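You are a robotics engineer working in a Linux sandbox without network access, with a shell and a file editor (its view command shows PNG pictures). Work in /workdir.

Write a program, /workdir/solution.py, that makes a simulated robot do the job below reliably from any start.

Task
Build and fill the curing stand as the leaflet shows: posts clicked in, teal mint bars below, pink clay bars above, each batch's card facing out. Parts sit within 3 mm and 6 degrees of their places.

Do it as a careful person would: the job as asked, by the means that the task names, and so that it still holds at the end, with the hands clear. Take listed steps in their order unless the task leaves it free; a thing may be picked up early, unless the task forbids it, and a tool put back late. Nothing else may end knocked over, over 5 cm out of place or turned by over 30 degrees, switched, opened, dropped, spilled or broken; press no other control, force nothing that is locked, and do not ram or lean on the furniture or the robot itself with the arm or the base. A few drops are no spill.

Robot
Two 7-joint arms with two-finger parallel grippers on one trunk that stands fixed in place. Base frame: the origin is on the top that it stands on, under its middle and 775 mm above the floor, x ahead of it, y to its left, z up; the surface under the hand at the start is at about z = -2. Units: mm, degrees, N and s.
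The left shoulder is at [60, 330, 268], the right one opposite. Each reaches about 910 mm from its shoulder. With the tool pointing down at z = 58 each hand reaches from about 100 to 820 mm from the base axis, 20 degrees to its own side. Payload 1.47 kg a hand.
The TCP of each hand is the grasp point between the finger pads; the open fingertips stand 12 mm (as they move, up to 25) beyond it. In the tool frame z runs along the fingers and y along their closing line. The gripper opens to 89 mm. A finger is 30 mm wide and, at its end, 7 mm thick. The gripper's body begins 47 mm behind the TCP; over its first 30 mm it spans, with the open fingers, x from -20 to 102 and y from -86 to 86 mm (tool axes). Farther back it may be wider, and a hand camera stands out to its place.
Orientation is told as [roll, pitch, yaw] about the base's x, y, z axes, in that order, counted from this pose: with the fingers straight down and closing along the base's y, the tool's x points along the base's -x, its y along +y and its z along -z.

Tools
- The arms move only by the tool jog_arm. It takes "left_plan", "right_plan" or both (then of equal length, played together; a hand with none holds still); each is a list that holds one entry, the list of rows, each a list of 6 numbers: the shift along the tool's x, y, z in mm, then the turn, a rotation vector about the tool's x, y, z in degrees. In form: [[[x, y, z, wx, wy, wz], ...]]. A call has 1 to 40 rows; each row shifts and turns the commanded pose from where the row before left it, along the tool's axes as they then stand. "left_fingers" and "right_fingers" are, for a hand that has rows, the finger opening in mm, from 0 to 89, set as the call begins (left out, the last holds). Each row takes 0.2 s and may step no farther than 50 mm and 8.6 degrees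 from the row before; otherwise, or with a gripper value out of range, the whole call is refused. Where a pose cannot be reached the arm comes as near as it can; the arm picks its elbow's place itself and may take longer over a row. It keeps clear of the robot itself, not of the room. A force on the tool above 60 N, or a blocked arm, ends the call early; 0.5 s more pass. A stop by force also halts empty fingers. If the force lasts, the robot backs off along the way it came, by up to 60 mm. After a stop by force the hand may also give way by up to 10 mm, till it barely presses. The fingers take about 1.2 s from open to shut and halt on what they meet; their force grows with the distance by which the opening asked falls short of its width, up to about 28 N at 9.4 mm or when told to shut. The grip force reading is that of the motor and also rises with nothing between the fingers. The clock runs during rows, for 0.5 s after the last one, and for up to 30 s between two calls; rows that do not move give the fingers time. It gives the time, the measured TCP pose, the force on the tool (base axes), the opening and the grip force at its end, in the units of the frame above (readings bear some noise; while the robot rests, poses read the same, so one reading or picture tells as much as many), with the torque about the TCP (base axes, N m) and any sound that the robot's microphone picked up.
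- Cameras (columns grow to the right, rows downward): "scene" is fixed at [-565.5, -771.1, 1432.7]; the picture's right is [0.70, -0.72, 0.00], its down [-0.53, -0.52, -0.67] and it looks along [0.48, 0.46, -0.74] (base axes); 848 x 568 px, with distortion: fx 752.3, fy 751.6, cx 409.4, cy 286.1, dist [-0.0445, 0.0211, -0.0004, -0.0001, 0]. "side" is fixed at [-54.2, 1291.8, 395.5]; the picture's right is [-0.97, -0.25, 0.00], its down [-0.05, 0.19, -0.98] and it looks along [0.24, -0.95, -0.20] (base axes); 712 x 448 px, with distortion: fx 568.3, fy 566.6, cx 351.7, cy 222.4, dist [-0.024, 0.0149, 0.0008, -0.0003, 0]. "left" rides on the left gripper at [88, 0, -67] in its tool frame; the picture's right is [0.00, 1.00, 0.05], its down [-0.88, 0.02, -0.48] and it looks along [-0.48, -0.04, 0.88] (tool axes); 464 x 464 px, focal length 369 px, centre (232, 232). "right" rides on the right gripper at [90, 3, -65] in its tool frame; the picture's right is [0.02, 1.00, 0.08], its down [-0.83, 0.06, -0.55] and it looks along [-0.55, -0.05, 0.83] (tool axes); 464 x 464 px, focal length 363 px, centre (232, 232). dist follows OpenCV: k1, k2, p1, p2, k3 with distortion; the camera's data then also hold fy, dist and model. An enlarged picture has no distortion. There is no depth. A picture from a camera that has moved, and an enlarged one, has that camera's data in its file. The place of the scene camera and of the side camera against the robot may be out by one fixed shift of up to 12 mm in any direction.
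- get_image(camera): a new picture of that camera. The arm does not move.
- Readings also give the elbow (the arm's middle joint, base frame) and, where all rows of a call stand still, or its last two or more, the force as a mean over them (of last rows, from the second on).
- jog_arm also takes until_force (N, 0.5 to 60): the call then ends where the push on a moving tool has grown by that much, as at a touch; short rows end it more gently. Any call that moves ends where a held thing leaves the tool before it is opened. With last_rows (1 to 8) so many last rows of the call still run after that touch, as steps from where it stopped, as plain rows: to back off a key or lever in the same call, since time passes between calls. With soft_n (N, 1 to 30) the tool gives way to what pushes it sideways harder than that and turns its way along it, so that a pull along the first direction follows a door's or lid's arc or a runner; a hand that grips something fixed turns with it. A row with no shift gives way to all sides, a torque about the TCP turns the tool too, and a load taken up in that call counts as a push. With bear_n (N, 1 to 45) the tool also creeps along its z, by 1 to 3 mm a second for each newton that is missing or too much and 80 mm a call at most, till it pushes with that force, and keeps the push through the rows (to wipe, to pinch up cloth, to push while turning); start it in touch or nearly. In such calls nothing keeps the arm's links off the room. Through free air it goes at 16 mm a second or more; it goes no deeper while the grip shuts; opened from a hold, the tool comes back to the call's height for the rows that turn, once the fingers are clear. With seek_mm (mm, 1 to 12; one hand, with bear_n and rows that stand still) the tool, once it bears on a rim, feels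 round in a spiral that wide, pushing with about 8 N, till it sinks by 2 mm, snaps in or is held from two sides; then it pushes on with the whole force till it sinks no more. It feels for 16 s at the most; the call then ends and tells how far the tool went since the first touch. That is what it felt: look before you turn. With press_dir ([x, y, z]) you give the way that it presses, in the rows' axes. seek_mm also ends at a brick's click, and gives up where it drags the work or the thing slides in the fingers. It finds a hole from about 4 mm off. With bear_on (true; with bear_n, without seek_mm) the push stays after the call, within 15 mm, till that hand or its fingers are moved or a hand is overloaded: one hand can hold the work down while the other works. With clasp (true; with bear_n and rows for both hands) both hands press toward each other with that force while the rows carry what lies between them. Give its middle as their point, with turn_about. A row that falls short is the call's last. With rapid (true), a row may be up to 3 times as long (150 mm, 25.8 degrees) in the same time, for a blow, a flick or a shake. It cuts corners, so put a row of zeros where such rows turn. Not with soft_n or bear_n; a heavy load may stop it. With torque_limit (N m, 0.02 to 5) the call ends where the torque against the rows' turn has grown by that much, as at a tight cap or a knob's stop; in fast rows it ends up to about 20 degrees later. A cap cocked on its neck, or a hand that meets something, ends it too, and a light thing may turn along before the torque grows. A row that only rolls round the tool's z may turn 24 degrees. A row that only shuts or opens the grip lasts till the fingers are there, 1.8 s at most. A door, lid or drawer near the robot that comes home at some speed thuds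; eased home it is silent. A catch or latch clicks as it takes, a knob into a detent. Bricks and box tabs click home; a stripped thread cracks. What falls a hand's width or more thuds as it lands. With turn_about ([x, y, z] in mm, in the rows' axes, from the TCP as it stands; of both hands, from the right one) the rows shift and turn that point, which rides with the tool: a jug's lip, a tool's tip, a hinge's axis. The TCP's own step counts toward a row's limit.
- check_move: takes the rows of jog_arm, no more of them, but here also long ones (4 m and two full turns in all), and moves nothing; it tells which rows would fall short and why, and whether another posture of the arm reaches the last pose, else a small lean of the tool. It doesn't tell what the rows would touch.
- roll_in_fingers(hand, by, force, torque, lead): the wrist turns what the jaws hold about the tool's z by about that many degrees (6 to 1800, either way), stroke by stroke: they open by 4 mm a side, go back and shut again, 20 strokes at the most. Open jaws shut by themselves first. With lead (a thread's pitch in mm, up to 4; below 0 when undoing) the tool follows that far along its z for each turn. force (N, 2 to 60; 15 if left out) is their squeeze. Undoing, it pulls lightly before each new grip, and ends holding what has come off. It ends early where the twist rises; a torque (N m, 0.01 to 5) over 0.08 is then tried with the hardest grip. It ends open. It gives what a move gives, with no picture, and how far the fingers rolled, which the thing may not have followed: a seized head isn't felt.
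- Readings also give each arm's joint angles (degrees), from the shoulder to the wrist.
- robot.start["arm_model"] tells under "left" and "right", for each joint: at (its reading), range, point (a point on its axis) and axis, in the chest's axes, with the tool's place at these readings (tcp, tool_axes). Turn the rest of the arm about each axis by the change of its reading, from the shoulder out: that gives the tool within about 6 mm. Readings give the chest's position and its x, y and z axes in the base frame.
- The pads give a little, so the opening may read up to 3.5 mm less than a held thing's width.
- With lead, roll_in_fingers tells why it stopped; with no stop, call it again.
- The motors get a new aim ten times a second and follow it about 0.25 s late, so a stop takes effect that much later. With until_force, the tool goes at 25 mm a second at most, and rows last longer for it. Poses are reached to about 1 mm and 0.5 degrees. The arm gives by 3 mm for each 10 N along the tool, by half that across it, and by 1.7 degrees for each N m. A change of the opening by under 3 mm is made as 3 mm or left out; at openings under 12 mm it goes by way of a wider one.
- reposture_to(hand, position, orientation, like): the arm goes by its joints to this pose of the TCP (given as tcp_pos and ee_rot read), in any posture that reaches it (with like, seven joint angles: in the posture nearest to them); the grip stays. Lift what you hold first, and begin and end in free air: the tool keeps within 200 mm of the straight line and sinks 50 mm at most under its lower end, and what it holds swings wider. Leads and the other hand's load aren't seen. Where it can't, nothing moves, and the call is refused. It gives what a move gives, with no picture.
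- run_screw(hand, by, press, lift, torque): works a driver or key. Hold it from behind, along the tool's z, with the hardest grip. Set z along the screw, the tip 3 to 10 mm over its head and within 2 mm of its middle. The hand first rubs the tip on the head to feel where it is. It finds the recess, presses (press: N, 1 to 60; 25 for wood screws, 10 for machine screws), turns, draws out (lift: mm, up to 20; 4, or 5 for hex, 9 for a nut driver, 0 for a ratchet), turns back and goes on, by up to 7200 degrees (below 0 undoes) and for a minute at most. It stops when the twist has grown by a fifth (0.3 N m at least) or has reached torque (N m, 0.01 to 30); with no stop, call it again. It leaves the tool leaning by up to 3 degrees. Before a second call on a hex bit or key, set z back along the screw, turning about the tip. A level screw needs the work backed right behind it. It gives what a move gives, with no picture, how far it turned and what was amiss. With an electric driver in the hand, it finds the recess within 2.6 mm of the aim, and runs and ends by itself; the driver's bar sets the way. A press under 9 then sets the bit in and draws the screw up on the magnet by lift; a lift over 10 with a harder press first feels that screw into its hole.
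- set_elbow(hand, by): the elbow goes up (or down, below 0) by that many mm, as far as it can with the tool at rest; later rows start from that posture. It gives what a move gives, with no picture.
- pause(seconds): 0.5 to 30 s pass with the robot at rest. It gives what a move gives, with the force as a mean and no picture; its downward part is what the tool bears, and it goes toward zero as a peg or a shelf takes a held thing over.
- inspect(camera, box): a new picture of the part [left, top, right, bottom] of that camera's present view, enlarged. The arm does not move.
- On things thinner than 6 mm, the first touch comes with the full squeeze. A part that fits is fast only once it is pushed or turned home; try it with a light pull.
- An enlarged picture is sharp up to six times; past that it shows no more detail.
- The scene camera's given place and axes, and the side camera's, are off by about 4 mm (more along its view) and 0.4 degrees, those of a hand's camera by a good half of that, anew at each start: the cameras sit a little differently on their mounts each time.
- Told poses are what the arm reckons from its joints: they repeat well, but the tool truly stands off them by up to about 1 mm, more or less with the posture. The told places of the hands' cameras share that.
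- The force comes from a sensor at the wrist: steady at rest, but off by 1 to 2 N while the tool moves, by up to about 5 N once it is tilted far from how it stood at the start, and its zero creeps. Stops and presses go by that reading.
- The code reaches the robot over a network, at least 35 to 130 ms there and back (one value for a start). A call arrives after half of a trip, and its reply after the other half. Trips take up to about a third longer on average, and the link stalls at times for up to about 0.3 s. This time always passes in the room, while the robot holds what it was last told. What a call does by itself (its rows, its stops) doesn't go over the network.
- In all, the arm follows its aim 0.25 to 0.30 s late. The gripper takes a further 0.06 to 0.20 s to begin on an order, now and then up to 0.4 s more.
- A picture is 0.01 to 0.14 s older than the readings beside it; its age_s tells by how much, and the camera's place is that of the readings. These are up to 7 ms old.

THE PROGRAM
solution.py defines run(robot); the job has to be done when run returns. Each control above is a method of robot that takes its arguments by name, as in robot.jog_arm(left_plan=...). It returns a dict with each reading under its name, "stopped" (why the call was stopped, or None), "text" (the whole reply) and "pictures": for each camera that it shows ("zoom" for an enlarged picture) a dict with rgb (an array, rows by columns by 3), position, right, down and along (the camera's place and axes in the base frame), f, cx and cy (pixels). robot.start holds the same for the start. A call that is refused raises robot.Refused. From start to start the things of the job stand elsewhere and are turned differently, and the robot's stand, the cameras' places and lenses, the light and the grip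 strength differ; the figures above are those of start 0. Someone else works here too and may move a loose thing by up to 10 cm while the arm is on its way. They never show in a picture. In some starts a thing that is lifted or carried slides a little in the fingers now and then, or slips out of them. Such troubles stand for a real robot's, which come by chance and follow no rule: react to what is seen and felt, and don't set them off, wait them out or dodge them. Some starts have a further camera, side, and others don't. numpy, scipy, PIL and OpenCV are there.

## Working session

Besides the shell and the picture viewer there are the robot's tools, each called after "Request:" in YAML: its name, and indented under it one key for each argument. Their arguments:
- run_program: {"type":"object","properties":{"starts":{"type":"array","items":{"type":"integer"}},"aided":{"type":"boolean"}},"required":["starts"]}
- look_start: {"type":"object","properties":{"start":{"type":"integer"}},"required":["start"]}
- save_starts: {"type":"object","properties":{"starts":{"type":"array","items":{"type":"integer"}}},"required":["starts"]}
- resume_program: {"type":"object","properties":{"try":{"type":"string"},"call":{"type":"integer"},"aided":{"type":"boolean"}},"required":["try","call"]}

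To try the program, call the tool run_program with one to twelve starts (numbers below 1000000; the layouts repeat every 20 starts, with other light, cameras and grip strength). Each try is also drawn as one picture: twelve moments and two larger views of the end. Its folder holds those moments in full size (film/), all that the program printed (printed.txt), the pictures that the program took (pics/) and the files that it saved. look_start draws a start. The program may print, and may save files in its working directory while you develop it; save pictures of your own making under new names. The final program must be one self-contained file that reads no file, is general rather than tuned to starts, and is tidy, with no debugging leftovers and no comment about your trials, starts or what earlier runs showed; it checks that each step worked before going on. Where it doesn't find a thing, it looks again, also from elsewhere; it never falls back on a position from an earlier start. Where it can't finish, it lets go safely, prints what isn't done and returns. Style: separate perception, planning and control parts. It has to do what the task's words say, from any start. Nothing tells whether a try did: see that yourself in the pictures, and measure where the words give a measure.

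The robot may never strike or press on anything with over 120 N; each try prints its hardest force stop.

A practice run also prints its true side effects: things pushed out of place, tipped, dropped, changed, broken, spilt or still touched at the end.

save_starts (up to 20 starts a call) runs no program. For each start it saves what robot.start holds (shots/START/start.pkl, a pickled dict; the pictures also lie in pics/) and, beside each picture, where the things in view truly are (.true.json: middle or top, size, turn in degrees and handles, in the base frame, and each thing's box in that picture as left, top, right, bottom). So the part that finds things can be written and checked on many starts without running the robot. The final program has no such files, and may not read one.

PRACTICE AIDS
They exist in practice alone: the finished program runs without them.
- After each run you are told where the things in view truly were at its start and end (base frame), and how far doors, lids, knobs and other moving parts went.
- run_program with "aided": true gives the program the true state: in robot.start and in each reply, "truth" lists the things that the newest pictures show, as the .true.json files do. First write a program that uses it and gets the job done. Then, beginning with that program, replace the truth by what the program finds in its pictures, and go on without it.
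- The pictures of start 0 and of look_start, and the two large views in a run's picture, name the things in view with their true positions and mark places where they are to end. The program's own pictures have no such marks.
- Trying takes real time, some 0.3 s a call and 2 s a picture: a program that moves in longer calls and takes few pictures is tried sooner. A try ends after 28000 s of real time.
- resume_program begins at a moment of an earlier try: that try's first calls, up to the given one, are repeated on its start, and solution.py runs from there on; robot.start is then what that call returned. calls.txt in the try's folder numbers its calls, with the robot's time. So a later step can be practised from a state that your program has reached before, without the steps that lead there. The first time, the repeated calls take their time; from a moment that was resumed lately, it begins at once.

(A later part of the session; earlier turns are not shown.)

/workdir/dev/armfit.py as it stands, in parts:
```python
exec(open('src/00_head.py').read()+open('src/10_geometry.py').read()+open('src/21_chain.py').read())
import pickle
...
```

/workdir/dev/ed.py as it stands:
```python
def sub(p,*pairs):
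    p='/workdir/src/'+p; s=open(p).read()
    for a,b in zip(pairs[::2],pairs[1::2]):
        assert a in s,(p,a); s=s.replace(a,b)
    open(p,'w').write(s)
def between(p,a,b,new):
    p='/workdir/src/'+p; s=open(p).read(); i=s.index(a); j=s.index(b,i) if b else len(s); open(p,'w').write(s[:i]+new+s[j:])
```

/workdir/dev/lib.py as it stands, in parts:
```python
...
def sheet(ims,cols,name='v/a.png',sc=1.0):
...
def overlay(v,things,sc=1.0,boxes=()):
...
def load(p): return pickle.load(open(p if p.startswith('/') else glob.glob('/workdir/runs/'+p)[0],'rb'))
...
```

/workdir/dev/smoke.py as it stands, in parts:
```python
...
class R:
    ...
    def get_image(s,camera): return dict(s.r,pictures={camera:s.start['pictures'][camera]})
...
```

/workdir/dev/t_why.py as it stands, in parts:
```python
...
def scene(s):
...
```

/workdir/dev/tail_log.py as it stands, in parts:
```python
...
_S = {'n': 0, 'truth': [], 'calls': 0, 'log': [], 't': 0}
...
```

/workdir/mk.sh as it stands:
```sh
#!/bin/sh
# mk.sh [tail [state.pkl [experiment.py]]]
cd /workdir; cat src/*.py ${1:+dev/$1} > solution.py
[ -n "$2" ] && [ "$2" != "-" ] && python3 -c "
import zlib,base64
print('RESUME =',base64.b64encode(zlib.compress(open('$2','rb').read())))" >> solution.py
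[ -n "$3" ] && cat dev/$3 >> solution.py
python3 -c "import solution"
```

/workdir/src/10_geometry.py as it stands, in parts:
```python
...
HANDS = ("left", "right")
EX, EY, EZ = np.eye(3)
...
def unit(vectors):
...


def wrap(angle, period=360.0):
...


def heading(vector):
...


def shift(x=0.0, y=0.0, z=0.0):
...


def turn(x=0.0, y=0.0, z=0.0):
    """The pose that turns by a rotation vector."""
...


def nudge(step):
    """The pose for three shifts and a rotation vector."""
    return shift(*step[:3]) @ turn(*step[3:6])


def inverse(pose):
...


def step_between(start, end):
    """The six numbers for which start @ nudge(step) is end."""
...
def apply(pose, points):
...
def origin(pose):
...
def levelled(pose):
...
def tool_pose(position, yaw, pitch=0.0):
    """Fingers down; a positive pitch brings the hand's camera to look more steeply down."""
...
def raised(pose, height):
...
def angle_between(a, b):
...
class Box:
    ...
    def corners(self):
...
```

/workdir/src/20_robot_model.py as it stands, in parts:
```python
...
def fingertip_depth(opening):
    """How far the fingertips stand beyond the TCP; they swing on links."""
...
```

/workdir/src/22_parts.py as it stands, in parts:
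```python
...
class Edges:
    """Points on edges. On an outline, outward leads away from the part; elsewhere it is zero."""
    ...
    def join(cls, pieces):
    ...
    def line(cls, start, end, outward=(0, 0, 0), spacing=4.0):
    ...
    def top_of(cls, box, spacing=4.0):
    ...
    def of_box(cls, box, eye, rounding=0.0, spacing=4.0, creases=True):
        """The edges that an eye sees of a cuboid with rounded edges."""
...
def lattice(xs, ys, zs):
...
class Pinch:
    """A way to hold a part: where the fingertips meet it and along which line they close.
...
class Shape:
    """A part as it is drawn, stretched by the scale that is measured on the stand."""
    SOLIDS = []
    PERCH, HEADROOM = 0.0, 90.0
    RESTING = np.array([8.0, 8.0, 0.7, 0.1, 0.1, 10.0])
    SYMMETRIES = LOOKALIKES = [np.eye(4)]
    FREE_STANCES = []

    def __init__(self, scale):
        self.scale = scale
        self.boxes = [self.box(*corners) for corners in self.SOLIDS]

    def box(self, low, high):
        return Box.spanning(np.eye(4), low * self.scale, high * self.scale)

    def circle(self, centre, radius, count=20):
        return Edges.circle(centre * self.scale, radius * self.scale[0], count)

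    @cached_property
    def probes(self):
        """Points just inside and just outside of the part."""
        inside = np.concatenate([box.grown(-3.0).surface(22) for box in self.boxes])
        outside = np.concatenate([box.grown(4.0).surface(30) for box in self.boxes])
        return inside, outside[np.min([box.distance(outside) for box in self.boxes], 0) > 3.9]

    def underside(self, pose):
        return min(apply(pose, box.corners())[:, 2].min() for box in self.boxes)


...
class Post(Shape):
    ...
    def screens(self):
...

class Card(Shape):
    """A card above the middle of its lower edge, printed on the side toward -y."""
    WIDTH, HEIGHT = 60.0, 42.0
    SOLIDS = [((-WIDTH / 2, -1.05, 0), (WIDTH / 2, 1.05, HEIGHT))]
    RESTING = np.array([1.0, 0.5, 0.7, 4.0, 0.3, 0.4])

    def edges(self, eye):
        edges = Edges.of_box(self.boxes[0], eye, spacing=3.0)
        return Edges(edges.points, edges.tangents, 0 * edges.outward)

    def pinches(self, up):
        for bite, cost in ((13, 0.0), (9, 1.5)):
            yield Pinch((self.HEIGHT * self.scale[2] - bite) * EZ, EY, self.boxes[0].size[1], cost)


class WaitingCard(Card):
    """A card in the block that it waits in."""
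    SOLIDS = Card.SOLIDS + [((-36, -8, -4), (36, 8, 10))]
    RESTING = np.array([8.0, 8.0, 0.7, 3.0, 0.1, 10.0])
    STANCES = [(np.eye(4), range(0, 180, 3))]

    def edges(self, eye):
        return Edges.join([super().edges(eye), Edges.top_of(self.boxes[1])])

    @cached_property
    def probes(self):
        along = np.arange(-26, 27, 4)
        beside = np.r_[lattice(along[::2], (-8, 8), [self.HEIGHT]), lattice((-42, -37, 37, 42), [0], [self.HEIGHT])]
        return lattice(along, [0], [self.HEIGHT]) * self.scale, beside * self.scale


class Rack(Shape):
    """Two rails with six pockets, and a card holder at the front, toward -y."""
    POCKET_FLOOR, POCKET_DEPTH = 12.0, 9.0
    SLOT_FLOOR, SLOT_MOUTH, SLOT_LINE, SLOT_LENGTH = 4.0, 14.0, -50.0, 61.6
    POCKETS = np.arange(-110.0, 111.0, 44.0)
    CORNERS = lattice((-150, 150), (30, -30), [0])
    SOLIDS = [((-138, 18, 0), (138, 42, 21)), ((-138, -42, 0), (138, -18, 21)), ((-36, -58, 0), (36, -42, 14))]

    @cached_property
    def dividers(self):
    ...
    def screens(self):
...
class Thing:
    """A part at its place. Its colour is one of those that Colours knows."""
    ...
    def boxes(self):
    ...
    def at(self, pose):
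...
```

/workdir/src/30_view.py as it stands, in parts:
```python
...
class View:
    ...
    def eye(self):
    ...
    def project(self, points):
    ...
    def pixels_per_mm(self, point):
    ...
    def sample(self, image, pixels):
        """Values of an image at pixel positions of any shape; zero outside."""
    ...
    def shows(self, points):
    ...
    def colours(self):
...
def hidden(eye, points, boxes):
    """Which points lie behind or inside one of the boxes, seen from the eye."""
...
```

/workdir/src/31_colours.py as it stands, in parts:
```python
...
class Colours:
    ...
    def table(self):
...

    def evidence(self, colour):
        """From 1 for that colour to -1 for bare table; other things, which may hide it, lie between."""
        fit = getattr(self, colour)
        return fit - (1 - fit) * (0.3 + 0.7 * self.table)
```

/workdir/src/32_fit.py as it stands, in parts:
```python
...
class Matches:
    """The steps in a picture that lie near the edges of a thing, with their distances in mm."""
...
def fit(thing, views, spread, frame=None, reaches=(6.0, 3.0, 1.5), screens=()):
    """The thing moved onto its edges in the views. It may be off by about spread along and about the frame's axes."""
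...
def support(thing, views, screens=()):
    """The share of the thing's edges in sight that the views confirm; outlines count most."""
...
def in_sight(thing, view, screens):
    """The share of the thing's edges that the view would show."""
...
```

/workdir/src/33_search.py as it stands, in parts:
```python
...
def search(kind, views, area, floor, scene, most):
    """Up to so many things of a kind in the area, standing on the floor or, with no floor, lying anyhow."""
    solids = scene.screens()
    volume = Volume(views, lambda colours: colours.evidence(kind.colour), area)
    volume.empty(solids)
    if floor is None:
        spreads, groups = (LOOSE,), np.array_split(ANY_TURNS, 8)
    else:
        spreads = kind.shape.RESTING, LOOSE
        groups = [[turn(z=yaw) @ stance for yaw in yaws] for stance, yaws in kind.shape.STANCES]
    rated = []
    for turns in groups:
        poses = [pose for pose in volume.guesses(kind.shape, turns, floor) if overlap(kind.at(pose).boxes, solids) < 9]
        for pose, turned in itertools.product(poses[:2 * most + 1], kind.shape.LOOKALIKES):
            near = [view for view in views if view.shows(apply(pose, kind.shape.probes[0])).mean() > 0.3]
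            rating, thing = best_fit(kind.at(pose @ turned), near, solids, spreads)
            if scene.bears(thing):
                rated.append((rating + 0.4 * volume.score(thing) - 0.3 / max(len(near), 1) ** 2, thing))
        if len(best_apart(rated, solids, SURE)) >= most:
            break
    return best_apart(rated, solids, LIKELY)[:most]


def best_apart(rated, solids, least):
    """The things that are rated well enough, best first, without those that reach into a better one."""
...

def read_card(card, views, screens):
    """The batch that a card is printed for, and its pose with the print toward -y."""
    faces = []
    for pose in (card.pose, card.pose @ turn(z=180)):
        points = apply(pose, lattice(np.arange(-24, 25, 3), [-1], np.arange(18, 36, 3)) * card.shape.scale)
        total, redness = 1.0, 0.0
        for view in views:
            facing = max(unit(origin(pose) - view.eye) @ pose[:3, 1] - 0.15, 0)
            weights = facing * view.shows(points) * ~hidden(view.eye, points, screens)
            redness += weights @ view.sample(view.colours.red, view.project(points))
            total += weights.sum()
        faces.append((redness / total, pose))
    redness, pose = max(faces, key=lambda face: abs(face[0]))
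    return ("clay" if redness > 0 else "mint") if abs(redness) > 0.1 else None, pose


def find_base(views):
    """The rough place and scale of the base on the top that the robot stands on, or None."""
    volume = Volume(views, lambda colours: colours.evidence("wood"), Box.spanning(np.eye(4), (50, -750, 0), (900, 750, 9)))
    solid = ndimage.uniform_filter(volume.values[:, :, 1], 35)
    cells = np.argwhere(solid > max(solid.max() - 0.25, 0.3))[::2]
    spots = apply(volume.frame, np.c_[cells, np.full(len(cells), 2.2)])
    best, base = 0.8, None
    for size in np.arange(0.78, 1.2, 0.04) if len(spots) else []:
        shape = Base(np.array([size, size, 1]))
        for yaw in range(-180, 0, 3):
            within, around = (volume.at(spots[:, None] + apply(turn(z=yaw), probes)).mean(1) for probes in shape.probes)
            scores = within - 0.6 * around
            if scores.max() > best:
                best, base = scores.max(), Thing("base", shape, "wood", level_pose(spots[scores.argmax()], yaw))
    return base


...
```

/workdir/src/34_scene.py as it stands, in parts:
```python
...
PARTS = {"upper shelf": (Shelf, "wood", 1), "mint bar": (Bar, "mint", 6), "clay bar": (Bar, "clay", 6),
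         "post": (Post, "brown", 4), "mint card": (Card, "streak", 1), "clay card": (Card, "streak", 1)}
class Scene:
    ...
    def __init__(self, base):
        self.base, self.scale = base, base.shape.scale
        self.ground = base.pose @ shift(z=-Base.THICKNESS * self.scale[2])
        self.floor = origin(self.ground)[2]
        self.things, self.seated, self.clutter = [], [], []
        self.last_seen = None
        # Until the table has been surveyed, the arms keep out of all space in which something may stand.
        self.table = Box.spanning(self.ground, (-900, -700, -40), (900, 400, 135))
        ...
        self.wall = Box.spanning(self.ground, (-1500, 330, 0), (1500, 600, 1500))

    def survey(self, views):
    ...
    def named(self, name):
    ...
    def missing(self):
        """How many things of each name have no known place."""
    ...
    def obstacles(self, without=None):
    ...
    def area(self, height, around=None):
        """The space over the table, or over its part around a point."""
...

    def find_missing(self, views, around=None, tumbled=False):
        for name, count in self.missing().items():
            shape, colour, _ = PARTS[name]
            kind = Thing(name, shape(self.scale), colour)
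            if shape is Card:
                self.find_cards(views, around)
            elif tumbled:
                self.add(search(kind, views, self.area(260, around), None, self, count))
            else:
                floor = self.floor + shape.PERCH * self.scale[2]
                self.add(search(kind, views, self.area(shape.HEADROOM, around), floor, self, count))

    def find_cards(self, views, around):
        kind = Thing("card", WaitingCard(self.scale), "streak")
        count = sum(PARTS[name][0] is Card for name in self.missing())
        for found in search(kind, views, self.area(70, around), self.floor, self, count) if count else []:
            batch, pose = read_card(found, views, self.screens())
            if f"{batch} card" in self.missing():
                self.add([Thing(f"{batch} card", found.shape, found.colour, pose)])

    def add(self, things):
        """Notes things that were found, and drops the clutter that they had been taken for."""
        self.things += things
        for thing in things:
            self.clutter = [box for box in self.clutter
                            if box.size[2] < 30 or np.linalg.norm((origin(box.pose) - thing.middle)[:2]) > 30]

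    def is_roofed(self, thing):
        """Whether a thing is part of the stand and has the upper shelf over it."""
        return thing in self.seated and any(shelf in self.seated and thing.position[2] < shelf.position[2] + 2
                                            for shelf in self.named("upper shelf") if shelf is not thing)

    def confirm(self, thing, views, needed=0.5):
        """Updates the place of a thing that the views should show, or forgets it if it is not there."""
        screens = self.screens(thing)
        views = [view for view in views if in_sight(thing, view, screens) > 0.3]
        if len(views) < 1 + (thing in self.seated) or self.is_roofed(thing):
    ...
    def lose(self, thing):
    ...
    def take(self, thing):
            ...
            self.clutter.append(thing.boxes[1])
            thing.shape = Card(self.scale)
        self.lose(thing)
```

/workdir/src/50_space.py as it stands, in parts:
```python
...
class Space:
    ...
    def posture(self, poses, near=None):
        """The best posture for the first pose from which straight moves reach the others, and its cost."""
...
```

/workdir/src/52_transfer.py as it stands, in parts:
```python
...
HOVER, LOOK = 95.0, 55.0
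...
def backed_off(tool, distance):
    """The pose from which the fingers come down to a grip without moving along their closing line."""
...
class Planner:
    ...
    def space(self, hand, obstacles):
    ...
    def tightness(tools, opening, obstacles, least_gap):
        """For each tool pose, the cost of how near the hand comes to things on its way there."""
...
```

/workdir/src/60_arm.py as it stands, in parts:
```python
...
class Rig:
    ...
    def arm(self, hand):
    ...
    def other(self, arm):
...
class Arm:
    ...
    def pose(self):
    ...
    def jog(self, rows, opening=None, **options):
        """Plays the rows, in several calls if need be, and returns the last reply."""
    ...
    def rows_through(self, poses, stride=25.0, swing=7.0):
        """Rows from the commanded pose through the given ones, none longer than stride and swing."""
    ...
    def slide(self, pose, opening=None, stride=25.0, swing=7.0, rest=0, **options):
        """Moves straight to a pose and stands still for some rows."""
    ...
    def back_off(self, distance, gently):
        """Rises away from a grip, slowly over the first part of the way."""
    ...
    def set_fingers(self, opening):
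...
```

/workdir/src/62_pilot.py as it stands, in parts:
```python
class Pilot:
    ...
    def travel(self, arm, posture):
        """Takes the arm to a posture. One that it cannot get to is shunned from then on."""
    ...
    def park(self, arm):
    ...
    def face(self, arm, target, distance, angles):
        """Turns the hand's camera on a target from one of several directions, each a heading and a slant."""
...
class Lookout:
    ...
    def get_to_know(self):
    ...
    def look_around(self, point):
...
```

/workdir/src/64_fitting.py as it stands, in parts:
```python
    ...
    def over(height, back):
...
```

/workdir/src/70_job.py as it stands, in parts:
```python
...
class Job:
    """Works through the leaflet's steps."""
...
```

View /workdir/v/a.png

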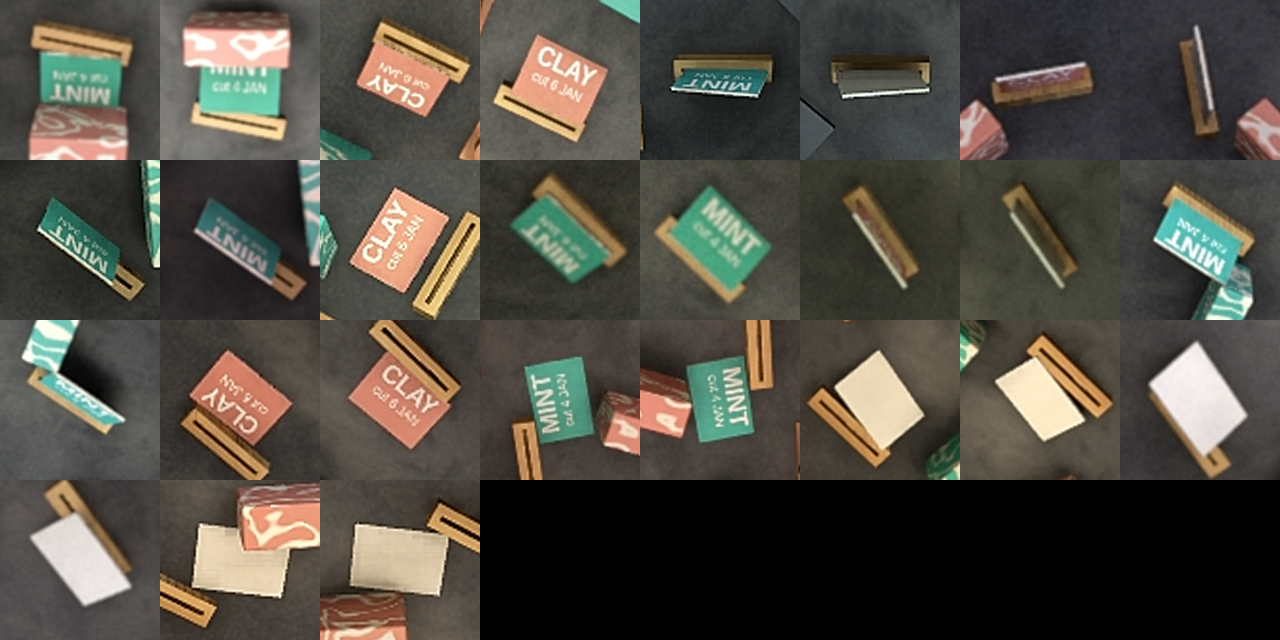

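```bash
cd /workdir && python3 - <<'E'
exec(open('dev/ed.py').read())
sub('22_parts.py','''class Rack(Shape):''','''class FallenCard(Card):
    """A card that lies or leans anyhow."""
    RESTING = Shape.RESTING
    STANCES = [(turn(x=lean), range(0, span, 6)) for lean, span in ((90, 180), (68, 360))]

    def edges(self, eye):
        return Edges.of_box(self.boxes[0], eye, spacing=3.0, creases=False)

    @cached_property
    def probes(self):
        rim = np.r_[lattice((-35, 35), [0], (5, 21, 37)), lattice((-24, -8, 8, 24), [0], (-5, 47))]
        return lattice(np.linspace(-26, 26, 5), [0], np.linspace(4, 38, 4)) * self.scale, rim * self.scale


class Rack(Shape):''')
sub('31_colours.py','''    def evidence(''','''    @cached_property
    def card(self):
        return np.max([self.mint, self.clay, self.white, self.streak], axis=0)

    def evidence(''')
E
cat > dev/t_drop.py <<'E'
exec(open('/workdir/dev/lib.py').read())
np.set_printoptions(precision=1)
ims=[]
for f in sorted(glob.glob('/workdir/runs/025_*/d0*.pkl')):
    S,V,p,tt=load(f)
    for k,x in tt.items():
        if 'card' in k:
            c=np.array(x['centre']); kind=Thing(k,FallenCard(S.scale),'card'); F=[]
            for fl in (S.floor,None):
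                t=time.time(); F1=search(kind,V,S.area(90 if fl else 260,p),fl,S,1); F=F or F1
                print(f[18:-4],x['tilt'],fl is None,[(g.middle-c,round(angle_between(g.pose[:3,2],EZ)),round(support(g,V,S.screens()),2)) for g in F1],'%.1fs'%(time.time()-t))
            for v in V[:3:2]:
                q=v.project(c); s=v.pixels_per_mm(c)*55
                M=np.array([[80/s,0,80-80/s*q[0]],[0,80/s,80-80/s*q[1]]]); ims.append(cv2.warpAffine((v.colours.card*255).astype(np.uint8),M,(160,160),flags=cv2.INTER_CUBIC))
sheet(ims,8,sc=.7)
E
python3 dev/t_drop.py
```

```text
start0/d0124 108 False [(array([-1.3,  0. ,  1.7]), 68, np.float64(0.79))] 1.3s
start0/d0124 108 True [(array([-1.3,  0.1,  2.1]), 116, np.float64(0.85))] 4.4s
start0/d0153 111 False [(array([-2.3,  0.7,  0.7]), 106, np.float64(0.9))] 0.6s
start0/d0153 111 True [(array([-2.3,  0.6,  0.6]), 106, np.float64(0.9))] 1.9s
start13/d0126 12 False [(array([-168.8, -124.5,  -31.9]), 90, np.float64(0.66))] 1.0s
start13/d0126 12 True [(array([-178.7, -124.3,  -13.9]), 4, np.float64(0.87))] 12.4s
start13/d0154 6 False [] 0.6s
start13/d0154 6 True [(array([-49. , 246.7,   0.3]), 152, np.float64(0.63))] 13.1s
start16/d0135 14 False [(array([ 92. , 178.9, -18.9]), 90, np.float64(0.57))] 1.3s
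start16/d0135 14 True [] 43.3s
start16/d0163 90 False [(array([0.2, 0.5, 0.6]), 90, np.float64(0.96))] 0.5s
start16/d0163 90 True [(array([-3.6,  0.7, 10.8]), 87, np.float64(0.92))] 4.9s
start18/d0125 116 False [(array([ 0. , -0.2, -1.5]), 119, np.float64(0.86))] 0.6s
start18/d0125 116 True [(array([ 0.1, -0.2, -1.3]), 60, np.float64(0.87))] 4.9s
start18/d0154 1 False [(array([203. , 209. , -22.9]), 90, np.float64(0.76))] 0.5s
start18/d0154 1 True [] 13.8s
start3/d0126 29 False [(array([ 0.8,  0.2, -0.1]), 31, np.float64(0.88))] 0.8s
start3/d0126 29 True [] 24.7s
start3/d0156 90 False [(array([-1.2, -0.3, -0.7]), 90, np.float64(0.95))] 0.6s
start3/d0156 90 True [(array([-1.1, -0.5, -0.8]), 92, np.float64(0.96))] 2.5s
start5/d0126 90 False [(array([-0.3,  0.1,  0.3]), 90, np.float64(0.9))] 0.6s
start5/d0126 90 True [(array([-0.3,  0. ,  0.3]), 90, np.float64(0.9))] 4.2s
start5/d0156 110 False [(array([0. , 0.2, 1.3]), 69, np.float64(0.98))] 0.6s
start5/d0156 110 True [(array([0.1, 0.4, 1.4]), 112, np.float64(0.97))] 7.0s
start9/d0126 118 False [(array([-0.1, -0.4,  1.3]), 61, np.float64(0.98))] 0.6s
start9/d0126 118 True [(array([-0.1, -0.4,  1.4]), 119, np.float64(0.98))] 11.0s
start9/d0156 90 False [(array([-0.1,  1. ,  1.3]), 90, np.float64(0.94))] 0.5s
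start9/d0156 90 True [(array([-0.2,  1. ,  1.3]), 89, np.float64(0.94))] 2.6s
```

View /workdir/v/a.png

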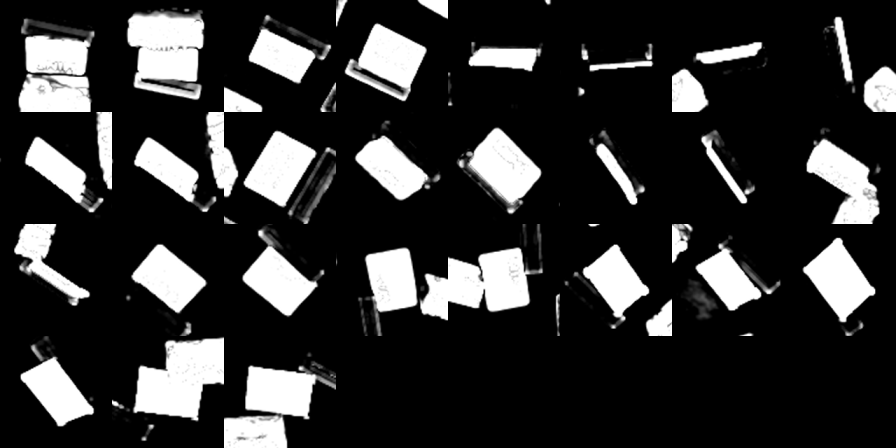

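```bash
cd /workdir && python3 - <<'E'
exec(open('dev/ed.py').read())
between('22_parts.py','class Card(Shape):','class Rack(Shape):','''class Card(Shape):
    """A card above the middle of its lower edge, printed on the side toward -y."""
    WIDTH, HEIGHT = 60.0, 42.0
    SOLIDS = [((-WIDTH / 2, -1.05, 0), (WIDTH / 2, 1.05, HEIGHT))]
    RESTING = np.array([1.0, 0.5, 0.7, 4.0, 0.3, 0.4])
    STANCES = [(np.eye(4), range(0, 180, 3))]
    LOOKALIKES = [turn_about(pivot, x=lean) for pivot in [HEIGHT * EZ] for lean in (0, 20, -20)]
    FLIPS = [np.eye(4), turn(z=180)]
    COLOURED = lattice(range(-24, 25, 3), [-1], range(18, 36, 3))

    def edges(self, eye):
        edges = Edges.of_box(self.boxes[0], eye, spacing=3.0)
        return Edges(edges.points, edges.tangents, 0 * edges.outward)

    def pinches(self, up):
        for bite, cost in ((13, 0.0), (9, 1.5)):
            yield Pinch((self.HEIGHT * self.scale[2] - bite) * EZ, EY, self.boxes[0].size[1], cost)

    @cached_property
    def probes(self):
        along = np.arange(-26, 27, 4)
        beside = np.r_[lattice(along[::2], (-8, 8), [self.HEIGHT]), lattice((-42, -37, 37, 42), [0], [self.HEIGHT])]
        return lattice(along, [0], [self.HEIGHT]) * self.scale, beside * self.scale


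class WaitingCard(Card):
    """A card in the block that it waits in."""
    SOLIDS = Card.SOLIDS + [((-36, -8, -4), (36, 8, 10))]
    RESTING = np.array([8.0, 8.0, 0.7, 3.0, 0.1, 10.0])
    LOOKALIKES = Shape.LOOKALIKES

    def edges(self, eye):
        return Edges.join([super().edges(eye), Edges.top_of(self.boxes[1])])


class LyingCard(Card):
    """A card that has fallen over. Its lower half has less white print on the colour."""
    RESTING, LOOKALIKES = Shape.RESTING, Shape.LOOKALIKES
    STANCES = [(turn(x=lean), range(0, span, 6)) for lean, span in ((90, 180), (68, 360))]
    FLIPS = [flip @ over for flip in Card.FLIPS for over in (np.eye(4), turn_about(Card.HEIGHT / 2 * EZ, y=180))]
    COLOURED = lattice(range(-24, 25, 2), [-1], range(6, 20, 2))

    def edges(self, eye):
        return Edges.of_box(self.boxes[0], eye, spacing=3.0, creases=False)

    @cached_property
    def probes(self):
        rim = np.r_[lattice((-35, 35), [0], (5, 21, 37)), lattice((-24, -8, 8, 24), [0], (-5, 47))]
        return lattice(np.linspace(-26, 26, 5), [0], np.linspace(4, 38, 4)) * self.scale, rim * self.scale


''')
sub('10_geometry.py','''def nudge(step):''','''def turn_about(point, **angles):
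    return shift(*point) @ turn(**angles) @ shift(*-point)


def nudge(step):''')
between('33_search.py','def read_card(','def find_base(','''def read_card(card, views, screens, former=None):
    """The batch that a card is seen to be printed for, and its pose. Where the print is hidden, a former pose decides."""
    faces = []
    for flip in card.shape.FLIPS:
        pose = card.pose @ turn_about(origin(card.shape.boxes[0].pose), *flip)
        points, total, redness = apply(pose, card.shape.COLOURED * card.shape.scale), 0.0, 0.0
        for view in views:
            facing = max(unit(origin(pose) - view.eye) @ pose[:3, 1] - 0.15, 0)
            weights = facing * view.shows(points) * ~hidden(view.eye, points, screens)
            redness += weights @ view.sample(view.colours.red, view.project(points))
            total += weights.sum()
        likeness = 0.0 if former is None else 0.005 * pose[:3, 0] @ former[:3, 0]
        faces.append(((abs(redness) - 0.1 * total) / (total + 1) + likeness, redness, pose))
    coloured, redness, pose = max(faces, key=lambda face: face[0])
    return ("clay" if redness > 0 else "mint") if coloured > 0.006 else None, pose


''')
sub('10_geometry.py','''def turn_about(point, **angles):
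    return shift(*point) @ turn(**angles) @ shift(*-point)''','''def turn_about(point, x=0.0, y=0.0, z=0.0):
    return shift(*point) @ turn(x, y, z) @ shift(*-point)''')
sub('22_parts.py','''    FLIPS = [np.eye(4), turn(z=180)]''','''    FLIPS = [(0, 0, 0), (0, 0, 180)]''',
'''    FLIPS = [flip @ over for flip in Card.FLIPS for over in (np.eye(4), turn_about(Card.HEIGHT / 2 * EZ, y=180))]''','''    FLIPS = Card.FLIPS + [(180, 0, 0), (0, 180, 0)]''')
sub('33_search.py','''if view.shows(apply(pose, kind.shape.probes[0])).mean() > 0.3]''','''if in_sight(kind.at(pose), view, solids) > 0.2]''')
between('34_scene.py','    def find_missing(self','    def add(self','''    def find_missing(self, views, around=None, tumbled=False):
        for name, count in self.missing().items():
            shape, colour, _ = PARTS[name]
            kind = Thing(name, shape(self.scale), colour)
            if shape is Card and tumbled:
                self.find_fallen_card(kind, views, around)
            elif shape is Card:
                self.find_waiting_cards(views, around)
            elif tumbled:
                self.add(search(kind, views, self.area(260, around), None, self, count))
            else:
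                floor = self.floor + shape.PERCH * self.scale[2]
                self.add(search(kind, views, self.area(shape.HEADROOM, around), floor, self, count))

    def find_waiting_cards(self, views, around):
        kind = Thing("card", WaitingCard(self.scale), "streak")
        names = [name for name in self.missing() if PARTS[name][0] is Card and name not in self.last_held]
        for found in search(kind, views, self.area(70, around), self.floor, self, len(names)) if names else []:
            batch, pose = read_card(found, views, self.screens())
            if f"{batch} card" in names and not self.named(f"{batch} card"):
                self.add([Thing(f"{batch} card", found.shape, found.colour, pose)])

    def find_fallen_card(self, kind, views, around):
        """Looks for a card that has been in the fingers: upright, lying on the table, or anyhow."""
        lying, screens, rated = Thing(kind.name, LyingCard(self.scale), "card"), self.screens(), []
        floors = self.floor + np.array([0, 5, 11, 18, 28, 118]) * self.scale[2]
        for sought, floor in [(kind, floor) for floor in floors] + [(lying, self.floor), (lying, None)]:
            if kind.name in self.last_held and (floor is not None or not rated):
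                for found in search(sought, views, self.area(260, around), floor, self, 1):
                    batch, pose = read_card(found, views, screens, self.last_held[kind.name])
                    rating = support(found, views, screens)
                    if f"{batch} card" == kind.name or (not batch and pose[2, 1] > 0.7 and rating > 0.8):
                        rated.append((rating, found.at(pose)))
        self.add(best_apart(rated, screens, 0.5)[:1])

''')
sub('34_scene.py','''        self.last_seen = None
''','''        self.last_seen, self.last_held = None, {}
''','''            thing.shape = Card(self.scale)
        self.lose(thing)''','''        shape, thing.colour, _ = PARTS[thing.name]
        thing.shape, self.last_held[thing.name] = shape(self.scale), thing.pose
        self.lose(thing)''')
E
cat > dev/t_drop.py <<'E'
exec(open('/workdir/dev/lib.py').read())
np.set_printoptions(precision=1)
for f in sorted(glob.glob('/workdir/runs/025_*/d0*.pkl')):
    S,V,p,tt=load(f)
    for k,x in tt.items():
        if 'card' in k:
            c=np.array(x['centre']); S.last_held={k:S.base.pose}
            t=time.time(); S.find_fallen_card(Thing(k,Card(S.scale),'streak'),V,p)
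            print(f[18:-4],x['tilt'],x['yaw'],[(type(g.shape).__name__,g.middle-c,round(angle_between(g.pose[:3,2],EZ)),round(heading(g.pose[:3,0])),'%.2f'%support(g,V,S.screens(g))) for g in S.named(k)],'%.1fs'%(time.time()-t))
E
python3 dev/t_drop.py
```

```text
start0/d0124 108 -85.0 [('LyingCard', array([-1.3,  0. ,  1.7]), 112, -84, '0.79')] 3.7s
start0/d0153 111 -93.0 [('LyingCard', array([-2.3,  0.7,  0.7]), 106, -93, '0.90')] 2.4s
start13/d0126 12 -46.0 [('Card', array([ 0. , -0.2,  1.9]), 10, -47, '0.86')] 4.6s
start13/d0154 6 -47.0 [('Card', array([-5.1, -1. ,  4.2]), 10, -48, '0.81')] 4.0s
start16/d0135 14 -45.0 [('Card', array([0.4, 0.2, 0.9]), 15, -45, '0.83')] 11.0s
start16/d0163 90 -46.0 [('LyingCard', array([0.2, 0.5, 0.6]), 90, -45, '0.96')] 3.6s
start18/d0125 116 -84.0 [('LyingCard', array([ 0. , -0.2, -1.5]), 119, -83, '0.86')] 2.3s
start18/d0154 1 -84.0 [('Card', array([0. , 0.5, 1.1]), 0, -84, '0.79')] 6.0s
start3/d0126 29 -85.0 [('Card', array([ 1. , -0. , -0.2]), 31, -84, '0.91')] 4.6s
start3/d0156 90 -82.0 [('LyingCard', array([-1.2, -0.3, -0.7]), 90, -82, '0.95')] 2.6s
start5/d0126 90 -89.0 [('LyingCard', array([-0.3,  0.1,  0.3]), 90, -88, '0.90')] 2.6s
start5/d0156 110 -102.0 [('LyingCard', array([0. , 0.2, 1.3]), 111, -101, '0.98')] 2.9s
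start9/d0126 118 -85.0 [('LyingCard', array([-0.1, -0.4,  1.3]), 119, -85, '0.98')] 2.5s
start9/d0156 90 -65.0 [('LyingCard', array([-0.1,  1. ,  1.3]), 90, -65, '0.94')] 2.5s
```

```bash
cd /workdir && cat > dev/t_edge.py <<'E'
exec(open('/workdir/dev/lib.py').read())
np.set_printoptions(precision=1)
class Brink:
    boxes=[]
    def edges(self,eye): return Edges.line(-300*EY,300*EY,EX,8)
ims=[]
fs={int(f.split('start')[1].split('/')[0])%20:f for f in sorted(glob.glob('/workdir/runs/0[12]*/survey.pkl'))}
for s,f in sorted(fs.items()):
    S,V,_=load(f); o='%d size %s'%(s,S.table.size[:2])
    for side in (0,180):
        fr=S.table.pose@turn(z=side)@shift(S.table.size[0]/2,0,20); t=Thing('e',Brink(),'table',fr)
        g=fit(t,V,np.array([10,.01,.01,.01,.01,2]),None,(20,10,4,2),S.screens()+S.clutter)
        o+='  | %s %s %.2f n%d'%(origin(fr)[:2].round(),step_between(fr,g.pose)[[0,5]],support(g,V),sum(len(Matches(v,g,2).points) for v in V))
        if s in (0,3,13,16):
            v=max(V,key=lambda v:len(Matches(v,g,2).points)); ims.append(overlay(v,[g]))
    print(o)
sheet(ims,4,sc=.7)
E
python3 dev/t_edge.py
```

```text
0 size [1146.  879.]  | [ 278. -517.] [-3.  0.] 0.92 n314  | [335. 627.] [-2.7  0.1] 0.82 n224
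1 size [1320.  840.]  | [ 344. -631.] [-1.7 -0. ] 0.83 n215  | [390. 688.] [-2. -0.] 0.89 n236
2 size [1245.  936.]  | [ 444. -586.] [-1.5 -0. ] 0.93 n243  | [366. 657.] [-2.8  0.1] 0.80 n326
3 size [1254.  870.]  | [ 447. -809.] [-4. -0.] 0.93 n246  | [329. 440.] [-2.8  0. ] 0.75 n297
4 size [1197.  804.]  | [ 277. -437.] [-2.2 -0. ] 0.82 n346  | [370. 757.] [-4.2 -0. ] 0.85 n249
5 size [1209.  837.]  | [ 310. -407.] [-1.1 -0. ] 0.82 n325  | [360. 801.] [-3.7  0.1] 0.84 n246
6 size [1230.  876.]  | [ 298. -550.] [-3.6 -0.1] 0.79 n365  | [295. 680.] [-4.  0.] 0.76 n250
7 size [1359.  954.]  | [ 413. -642.] [-3.3 -0. ] 0.73 n274  | [399. 717.] [-0.9 -0.1] 0.92 n240
8 size [1296.  867.]  | [ 370. -631.] [-3.7 -0. ] 0.96 n276  | [361. 665.] [-1.9 -0. ] 0.81 n266
9 size [1356.  939.]  | [ 485. -811.] [-4.9 -0. ] 0.76 n277  | [371. 540.] [-3.4  0. ] 0.88 n247
10 size [1356. 1155.]  | [ 399. -686.] [-2.5 -0. ] 0.97 n266  | [258. 662.] [-2.4  0. ] 0.88 n269
11 size [1359.  876.]  | [ 418. -491.] [-1.7 -0.1] 0.90 n314  | [340. 865.] [-3.4  0. ] 0.90 n270
12 size [1218.  825.]  | [ 291. -669.] [-2.9 -0. ] 0.94 n307  | [429. 541.] [-3.2  0.1] 0.93 n268
13 size [1218.  876.]  | [ 774. -555.] [-2.9 -0. ] 0.81 n255  | [-61. 332.] [-3.  0.] 0.71 n110
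14 size [1164.  807.]  | [ 317. -439.] [-1.4 -0. ] 0.90 n395  | [346. 725.] [-1.5  0.1] 0.88 n371
15 size [1317. 1140.]  | [ 233. -635.] [-3.4  0. ] 0.87 n254  | [366. 675.] [-1.3 -0.2] 0.92 n241
16 size [1326.  915.]  | [ 886. -603.] [-2.2 -0.1] 0.92 n98  | [-44. 342.] [-2.7  0.1] 0.77 n107
17 size [1302.  915.]  | [ 343. -538.] [-2.  -0.1] 0.89 n329  | [453. 760.] [-0.9  0. ] 0.77 n361
18 size [1308. 1161.]  | [ 397. -734.] [-1.6 -0. ] 0.88 n208  | [254. 567.] [-1.6  0.1] 0.86 n254
19 size [1302.  933.]  | [ 481. -855.] [-3.4 -0.1] 0.76 n227  | [342. 439.] [-2.3 -0. ] 0.84 n288
```

View /workdir/v/a.png

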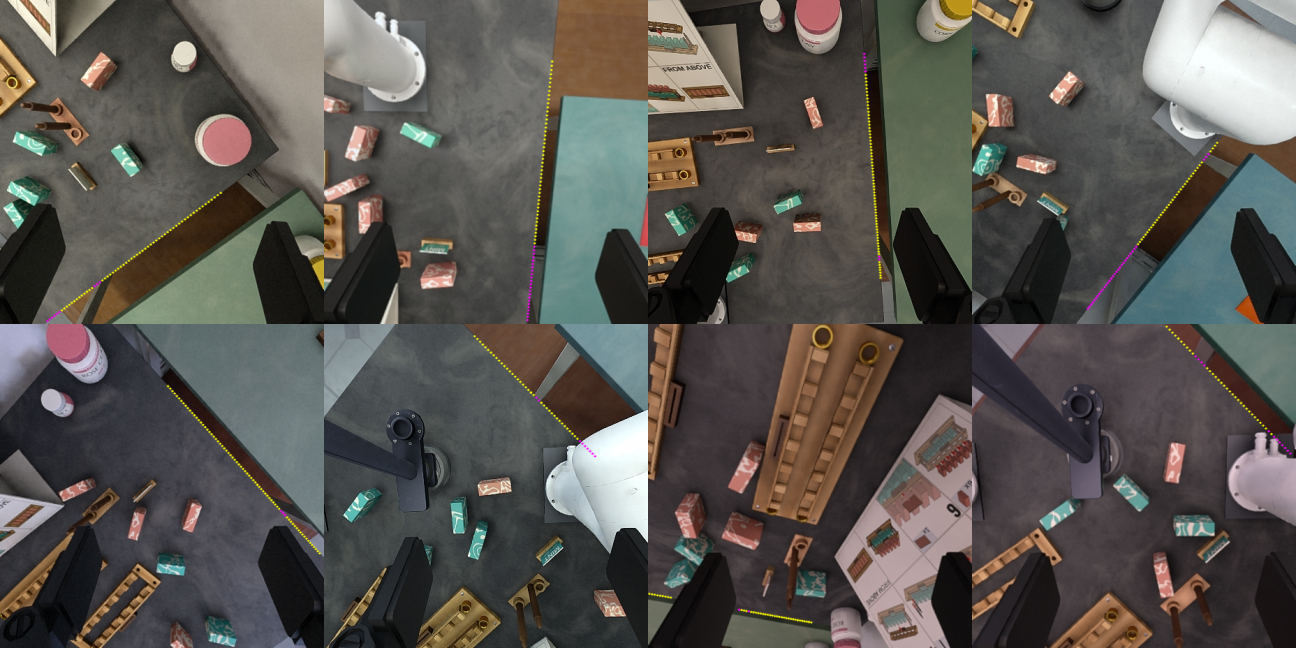

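```bash
cd /workdir && cat > dev/x_flip.py <<'E'
def experiment(robot):
    job = Job(robot); job.scene = scene = job.lookout.get_to_know(); pilot = job.pilot
    name = 'clay card'; scene.last_held = {name: scene.base.pose}
    def tr():
        t = robot.get_image(camera=arm.hand).get('truth'); return [(apply(inverse(wall), x['centre']), x['yaw'], x['tilt']) for x in t if x['name'] == name]
    block = scene.clutter[-1]
    job.lookout.look_around(origin(block.pose))
    card = scene.named(name)[0]; H = Card.HEIGHT * scene.scale[2]
    wall = min((levelled(block.pose) @ turn(z=a) @ shift(0, -block.size[1] / 2, scene.floor - origin(block.pose)[2]) for a in (0, 180)), key=lambda w: np.linalg.norm(origin(w) - card.middle))
    far = apply(inverse(wall), card.boxes[0].corners())[:, 1].min(); print('X far', far, H, step_between(wall, card.pose))
    O = 86
    best = []
    for hand in HANDS:
        for yaw in (0, 180):
            tool = wall @ shift(0, far - 3, 0) @ turn(x=1) @ tool_pose([0, O / 2, fingertip_depth(O)], yaw)
            ob = scene.obstacles(card)
            q, c = pilot.planner.space(hand, ob).posture([backed_off(tool, HOVER), tool])
            best.append((c + pilot.planner.tightness([raised(tool, 4)], O, ob, 0.0)[0], hand, tool, q))
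    print([b[0] for b in best])
    c, hand, tool, q = min(best, key=lambda b: b[0]); arm = job.rig.arm(hand)
    pilot.park(job.rig.other(arm)); pilot.travel(arm, q); arm.set_fingers(O)
    def rep(s): print('X', s, _S['calls'], apply(inverse(wall), origin(arm.pose)) - [0, arm.opening / 2, fingertip_depth(arm.opening)], 'F', arm.force @ wall[:3, :3], 'w', arm.opening, tr())
    arm.slide(raised(tool, 8), stride=8, until_force=5); arm.slide(raised(tool, -6), stride=1, until_force=3); rep('down')
    y = wall[:3, 1]
    r = arm.slide(shift(*(-far - H + 3 - 2) * y) @ arm.aim, stride=1.5, until_force=5); rep('pushed')
    d = (y @ arm.aim[:3, :3]).tolist()
    r = arm.jog([arm.STILL] * 5, bear_n=3, press_dir=d); rep('bear'); print(r['text'][-300:])
    start = arm.aim
    arc = [shift(*H * (1 - np.cos(a)) * y + H * np.sin(a) * EZ) @ start for a in np.radians(np.arange(2, 66, 2))]
    r = arm.jog([arm.STILL] * 3 + arm.rows_through(arc), bear_n=3, press_dir=d); rep('arc')
E
./mk.sh tail_log.py runs/025_start16/state0163.pkl x_flip.py
```

```text
(no output)
```

Request:
resume_program:
  try: "025_start16"
  call: 163
  aided: true

```text
start 16: the program ran to its end; ended at 273 s after 21 calls; force stops 0; side effects: cs card mint was dropped, not set down; picture: runs/026_start16/film.png
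truly, at the start (base frame, mm): upper shelf middle [293.0, -249.0, 6.0], turned 123.0 degrees; mint soap bar middle [117.0, -75.0, 23.0], turned 34.0 degrees; mint soap bar middle [586.0, -420.0, 23.0], turned 95.0 degrees; mint soap bar middle [834.0, -255.0, 23.0], turned 144.0 degrees; mint soap bar middle [77.0, 72.0, 23.0], turned -46.0 degrees; mint soap bar middle [147.0, 194.0, 23.0], turned 0.0 degrees; mint soap bar middle [649.0, -530.0, 23.0], turned -175.0 degrees; mint card middle [196.0, 239.0, 21.0], turned -45.0 degrees; clay soap bar middle [465.0, -182.0, 23.0], turned 30.0 degrees; clay soap bar middle [303.0, 391.0, 23.0], turned 128.0 degrees; clay soap bar middle [19.0, 155.0, 23.0], turned -101.0 degrees; clay soap bar middle [593.0, -288.0, 23.0], turned 122.0 degrees; clay soap bar middle [253.0, 133.0, 23.0], turned 101.0 degrees; clay soap bar middle [510.0, -356.0, 23.0], turned -122.0 degrees; clay card middle [786.0, -361.0, 21.0], turned -45.0 degrees; shelf post middle [344.0, 156.0, 61.0], turned -45.0 degrees
truly, at the end (base frame, mm): upper shelf middle [293.0, -249.0, 6.0], turned 123.0 degrees; mint soap bar middle [117.0, -75.0, 23.0], turned 34.0 degrees; mint soap bar middle [586.0, -420.0, 23.0], turned 95.0 degrees; mint soap bar middle [834.0, -255.0, 23.0], turned 144.0 degrees; mint soap bar middle [77.0, 72.0, 23.0], turned -46.0 degrees; mint soap bar middle [147.0, 194.0, 23.0], turned 0.0 degrees; mint soap bar middle [649.0, -530.0, 23.0], turned -175.0 degrees; mint card middle [206.0, 218.0, 16.0], turned -45.0 degrees; clay soap bar middle [465.0, -182.0, 23.0], turned 30.0 degrees; clay soap bar middle [303.0, 391.0, 23.0], turned 128.0 degrees; clay soap bar middle [19.0, 155.0, 23.0], turned -101.0 degrees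; clay soap bar middle [593.0, -288.0, 23.0], turned 122.0 degrees; clay soap bar middle [253.0, 133.0, 23.0], turned 101.0 degrees; clay soap bar middle [510.0, -356.0, 23.0], turned -122.0 degrees; clay card middle [816.0, -334.0, -4.0], turned -46.0 degrees; shelf post middle [344.0, 156.0, 61.0], turned -45.0 degrees
```

```bash
cd /workdir && grep -vE "^   fit|searched|saved|^ *$" runs/026_*/printed.txt | cut -c1-220
```

```text
X far -53.847989559211726 43.30826637320338 [  -1.   -10.5    2.1   -0.1 -127.2  127.2]
[np.float64(inf), np.float64(inf), np.float64(inf), np.float64(inf)]
Traceback (most recent call last):
  File "solution.py", line 2599, in run
    try: g.get('experiment', _run)(robot)
         ~~~~~~~~~~~~~~~~~~~~~~~~~^^^^^^^
  File "solution.py", line 2631, in experiment
    pilot.park(job.rig.other(arm)); pilot.travel(arm, q); arm.set_fingers(O)
                                    ~~~~~~~~~~~~^^^^^^^^
  File "solution.py", line 1979, in travel
    there = abs(posture - arm.joints).max() < 1
                ~~~~~~~~^~~~~~~~~~~~
TypeError: unsupported operand type(s) for -: 'NoneType' and 'float'
TILTS [('upper shelf', 0), ('mint soap bar', 0), ('mint card', 14), ('clay soap bar', 0), ('clay card', 90), ('shelf post', 0)]
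END t 272.8 real 26 cpu 4
```

```bash
cd /workdir && python3 - <<'E'
s=open('dev/x_flip.py').read()
s=s.replace('''    far = apply(''','''    goal = wall @ shift(0, -3, 1) @ turn(x=90) @ turn(z=180 * (card.pose[2, 1] < 0))
    for rep_ in range(2):
        best = []; top = card.middle + EZ
        for hand in HANDS:
            for yaw in (90, -90):
                tool = tool_pose(top + fingertip_depth(30) * EZ, heading(card.pose[:3, 0]) + yaw); ob = scene.obstacles(card)
                q, c = pilot.planner.space(hand, ob).posture([backed_off(tool, HOVER), tool])
                best.append((c + pilot.planner.tightness([raised(tool, 8)], 30, ob, 0.0)[0], hand, tool, q))
        print([b[0] for b in best])
        c, hand, tool, q = min(best, key=lambda b: b[0]); arm = job.rig.arm(hand)
        pilot.park(job.rig.other(arm)); pilot.travel(arm, q); arm.set_fingers(30)
        print('X before', tr())
        arm.slide(raised(tool, 14), stride=8, until_force=5); arm.slide(raised(tool, -6), stride=1.5, until_force=3); print('X touched', arm.force, tr())
        way = (card.at(goal).middle - card.middle) * [1, 1, 0]; ang = wrap(heading(goal[:3, 0]) - heading(card.pose[:3, 0]))
        end = shift(*way) @ turn_about(origin(arm.aim), z=ang) @ arm.aim
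        arm.jog([arm.STILL] * 3 + arm.rows_through([end], 3, 3), bear_n=3); print('X dragged', way, ang, heading(goal[:3, 0]), step_between(end, arm.pose), arm.force, tr())
        arm.back_off(HOVER, 7); card.pose = goal; scene.confirm(card, [arm.view()]); print('X up', tr())
        if abs(step_between(goal, card.pose)).max() < 5: break
    far = apply(''')
open('dev/x_flip.py','w').write(s)
E
./mk.sh tail_log.py runs/025_start5/state0156.pkl x_flip.py
```

```text
(no output)
```

Request:
resume_program:
  try: "025_start5"
  call: 156
  aided: true

```text
start 5: the program ran to its end; ended at 319 s after 46 calls; force stops 0; side effects: cs card mint was dropped, not set down; picture: runs/027_start5/film.png
truly, at the start (base frame, mm): upper shelf middle [272.0, 179.0, 9.0], turned -96.0 degrees; mint soap bar middle [156.0, 190.0, 25.0], turned 142.0 degrees; mint soap bar middle [561.0, 589.0, 25.0], turned 13.0 degrees; mint soap bar middle [264.0, -59.0, 25.0], turned -109.0 degrees; mint soap bar middle [384.0, 437.0, 25.0], turned 138.0 degrees; mint soap bar middle [361.0, -120.0, 25.0], turned 89.0 degrees; mint soap bar middle [101.0, -28.0, 25.0], turned -54.0 degrees; mint card middle [440.0, 574.0, 23.0], turned -92.0 degrees; clay soap bar middle [193.0, 386.0, 25.0], turned 73.0 degrees; clay soap bar middle [340.0, 683.0, 25.0], turned -58.0 degrees; clay soap bar middle [356.0, 555.0, 25.0], turned -116.0 degrees; clay soap bar middle [318.0, -243.0, 25.0], turned -114.0 degrees; clay soap bar middle [122.0, -106.0, 25.0], turned 23.0 degrees; clay soap bar middle [211.0, -289.0, 25.0], turned 157.0 degrees; clay card middle [408.0, -192.0, 23.0], turned -92.0 degrees; shelf post middle [477.0, 425.0, 58.0], turned -92.0 degrees
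truly, at the end (base frame, mm): upper shelf middle [272.0, 179.0, 9.0], turned -96.0 degrees; mint soap bar middle [156.0, 190.0, 25.0], turned 142.0 degrees; mint soap bar middle [561.0, 589.0, 25.0], turned 13.0 degrees; mint soap bar middle [264.0, -59.0, 25.0], turned -109.0 degrees; mint soap bar middle [384.0, 437.0, 25.0], turned 138.0 degrees; mint soap bar middle [361.0, -120.0, 25.0], turned 89.0 degrees; mint soap bar middle [101.0, -28.0, 25.0], turned -54.0 degrees; mint card middle [411.0, 534.0, 1.0], turned -89.0 degrees; clay soap bar middle [193.0, 386.0, 25.0], turned 73.0 degrees; clay soap bar middle [340.0, 683.0, 25.0], turned -58.0 degrees; clay soap bar middle [356.0, 555.0, 25.0], turned -116.0 degrees; clay soap bar middle [318.0, -243.0, 25.0], turned -114.0 degrees; clay soap bar middle [122.0, -106.0, 25.0], turned 23.0 degrees; clay soap bar middle [211.0, -289.0, 25.0], turned 157.0 degrees; clay card middle [355.0, -178.0, 1.0], turned -90.0 degrees; shelf post middle [477.0, 425.0, 58.0], turned -92.0 degrees
```

```bash
cd /workdir && grep -vE "^   fit|searched|saved|^ *$|^TILTS" runs/027_*/printed.txt | cut -c1-220
```

```text
[np.float64(1.6577406949086229), np.float64(1.6577427915901088), np.float64(1.6577406949086226), np.float64(1.657742791590109)]
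X before [(array([ -2.2, -20.5,   7.7]), -102.0, 110)]
X touched [0.1 0.  0.1] [(array([-16.2, -47.1,   1.7]), -96.0, 90)]
X dragged [-1.9 -2.3 -0. ] 9.067269726713334 -92.30916542508098 [-0.5  0.5  1.7 -0.5  0.  -0. ] [0.8 0.5 2.9] [(array([-12.1, -48.9,   1.7]), -89.0, 90)]
X up [(array([-11.1, -49.9,   1.7]), -89.0, 90)]
X far -41.577360347129684 38.577360347129705 [ 0. -3.  1. 90. -0.  0.]
[np.float64(1.6838397641354033), np.float64(1.9841990338987208), np.float64(1.6849196757216938), np.float64(1.9852789454850115)]
   touch experiment rest [ 0.3 -0.2  8.6] F [0.3 0.1 1.6] w 85.9
X down 194 [  0.2 -44.4   3.3] F [-0.1  0.3  1.6] w 85.9 [(array([-11.1, -49.9,   1.7]), -89.0, 90)]
X pushed 196 [  0.1 -40.8   3.6] F [-0.   0.6  0.8] w 85.9 [(array([-11.1, -47.9,   1.7]), -89.0, 90)]
X bear 198 [  0.5 -33.2   3.4] F [-0.1  0.4  1.1] w 85.9 [(array([-11.2, -45.9,   1.7]), -90.0, 90)]
right_width: 30.4
right_grip_force: 0.0
right_joint angles: [-106.9, -14.2, 1.5, 106.8, 0.5, 87.6, -0.5]
right_elbow: [67.0, -310.1, 565.2]
left joints allow a turn about the tool's z of: [350.0, -60.0]
chest position: [0.2, 0.1, 268.0]
chest axes: [[1.0, 0.0, 0.0], [0.0, 1.0, 0.0], [0.0, 0.0, 1.0]]
X arc 200 [-0.2 41.5 37.8] F [0.3 0.  0.6] w 85.9 [(array([-11.2, -45.9,   1.7]), -90.0, 90)]
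END t 319.1 real 63 cpu 4
```

```bash
cd /workdir && tail -2 runs/027_start5/calls.txt | cut -c1-100; grep fit runs/027_start5/printed.txt | tail -2
```

```text
201 319.2 s get_image
202 319.3 s get_image
   fit5 update post 4 0.85 [ -0.1  -0.1   0.4  -0.1   0.1 -48.9] 
   fit7 experiment clay card 1 0.09 [ 0.3  0.  -2.1 -0.  -0.  -0. ] err [ 29.2 -12.6  -0.7] tilt 90
```

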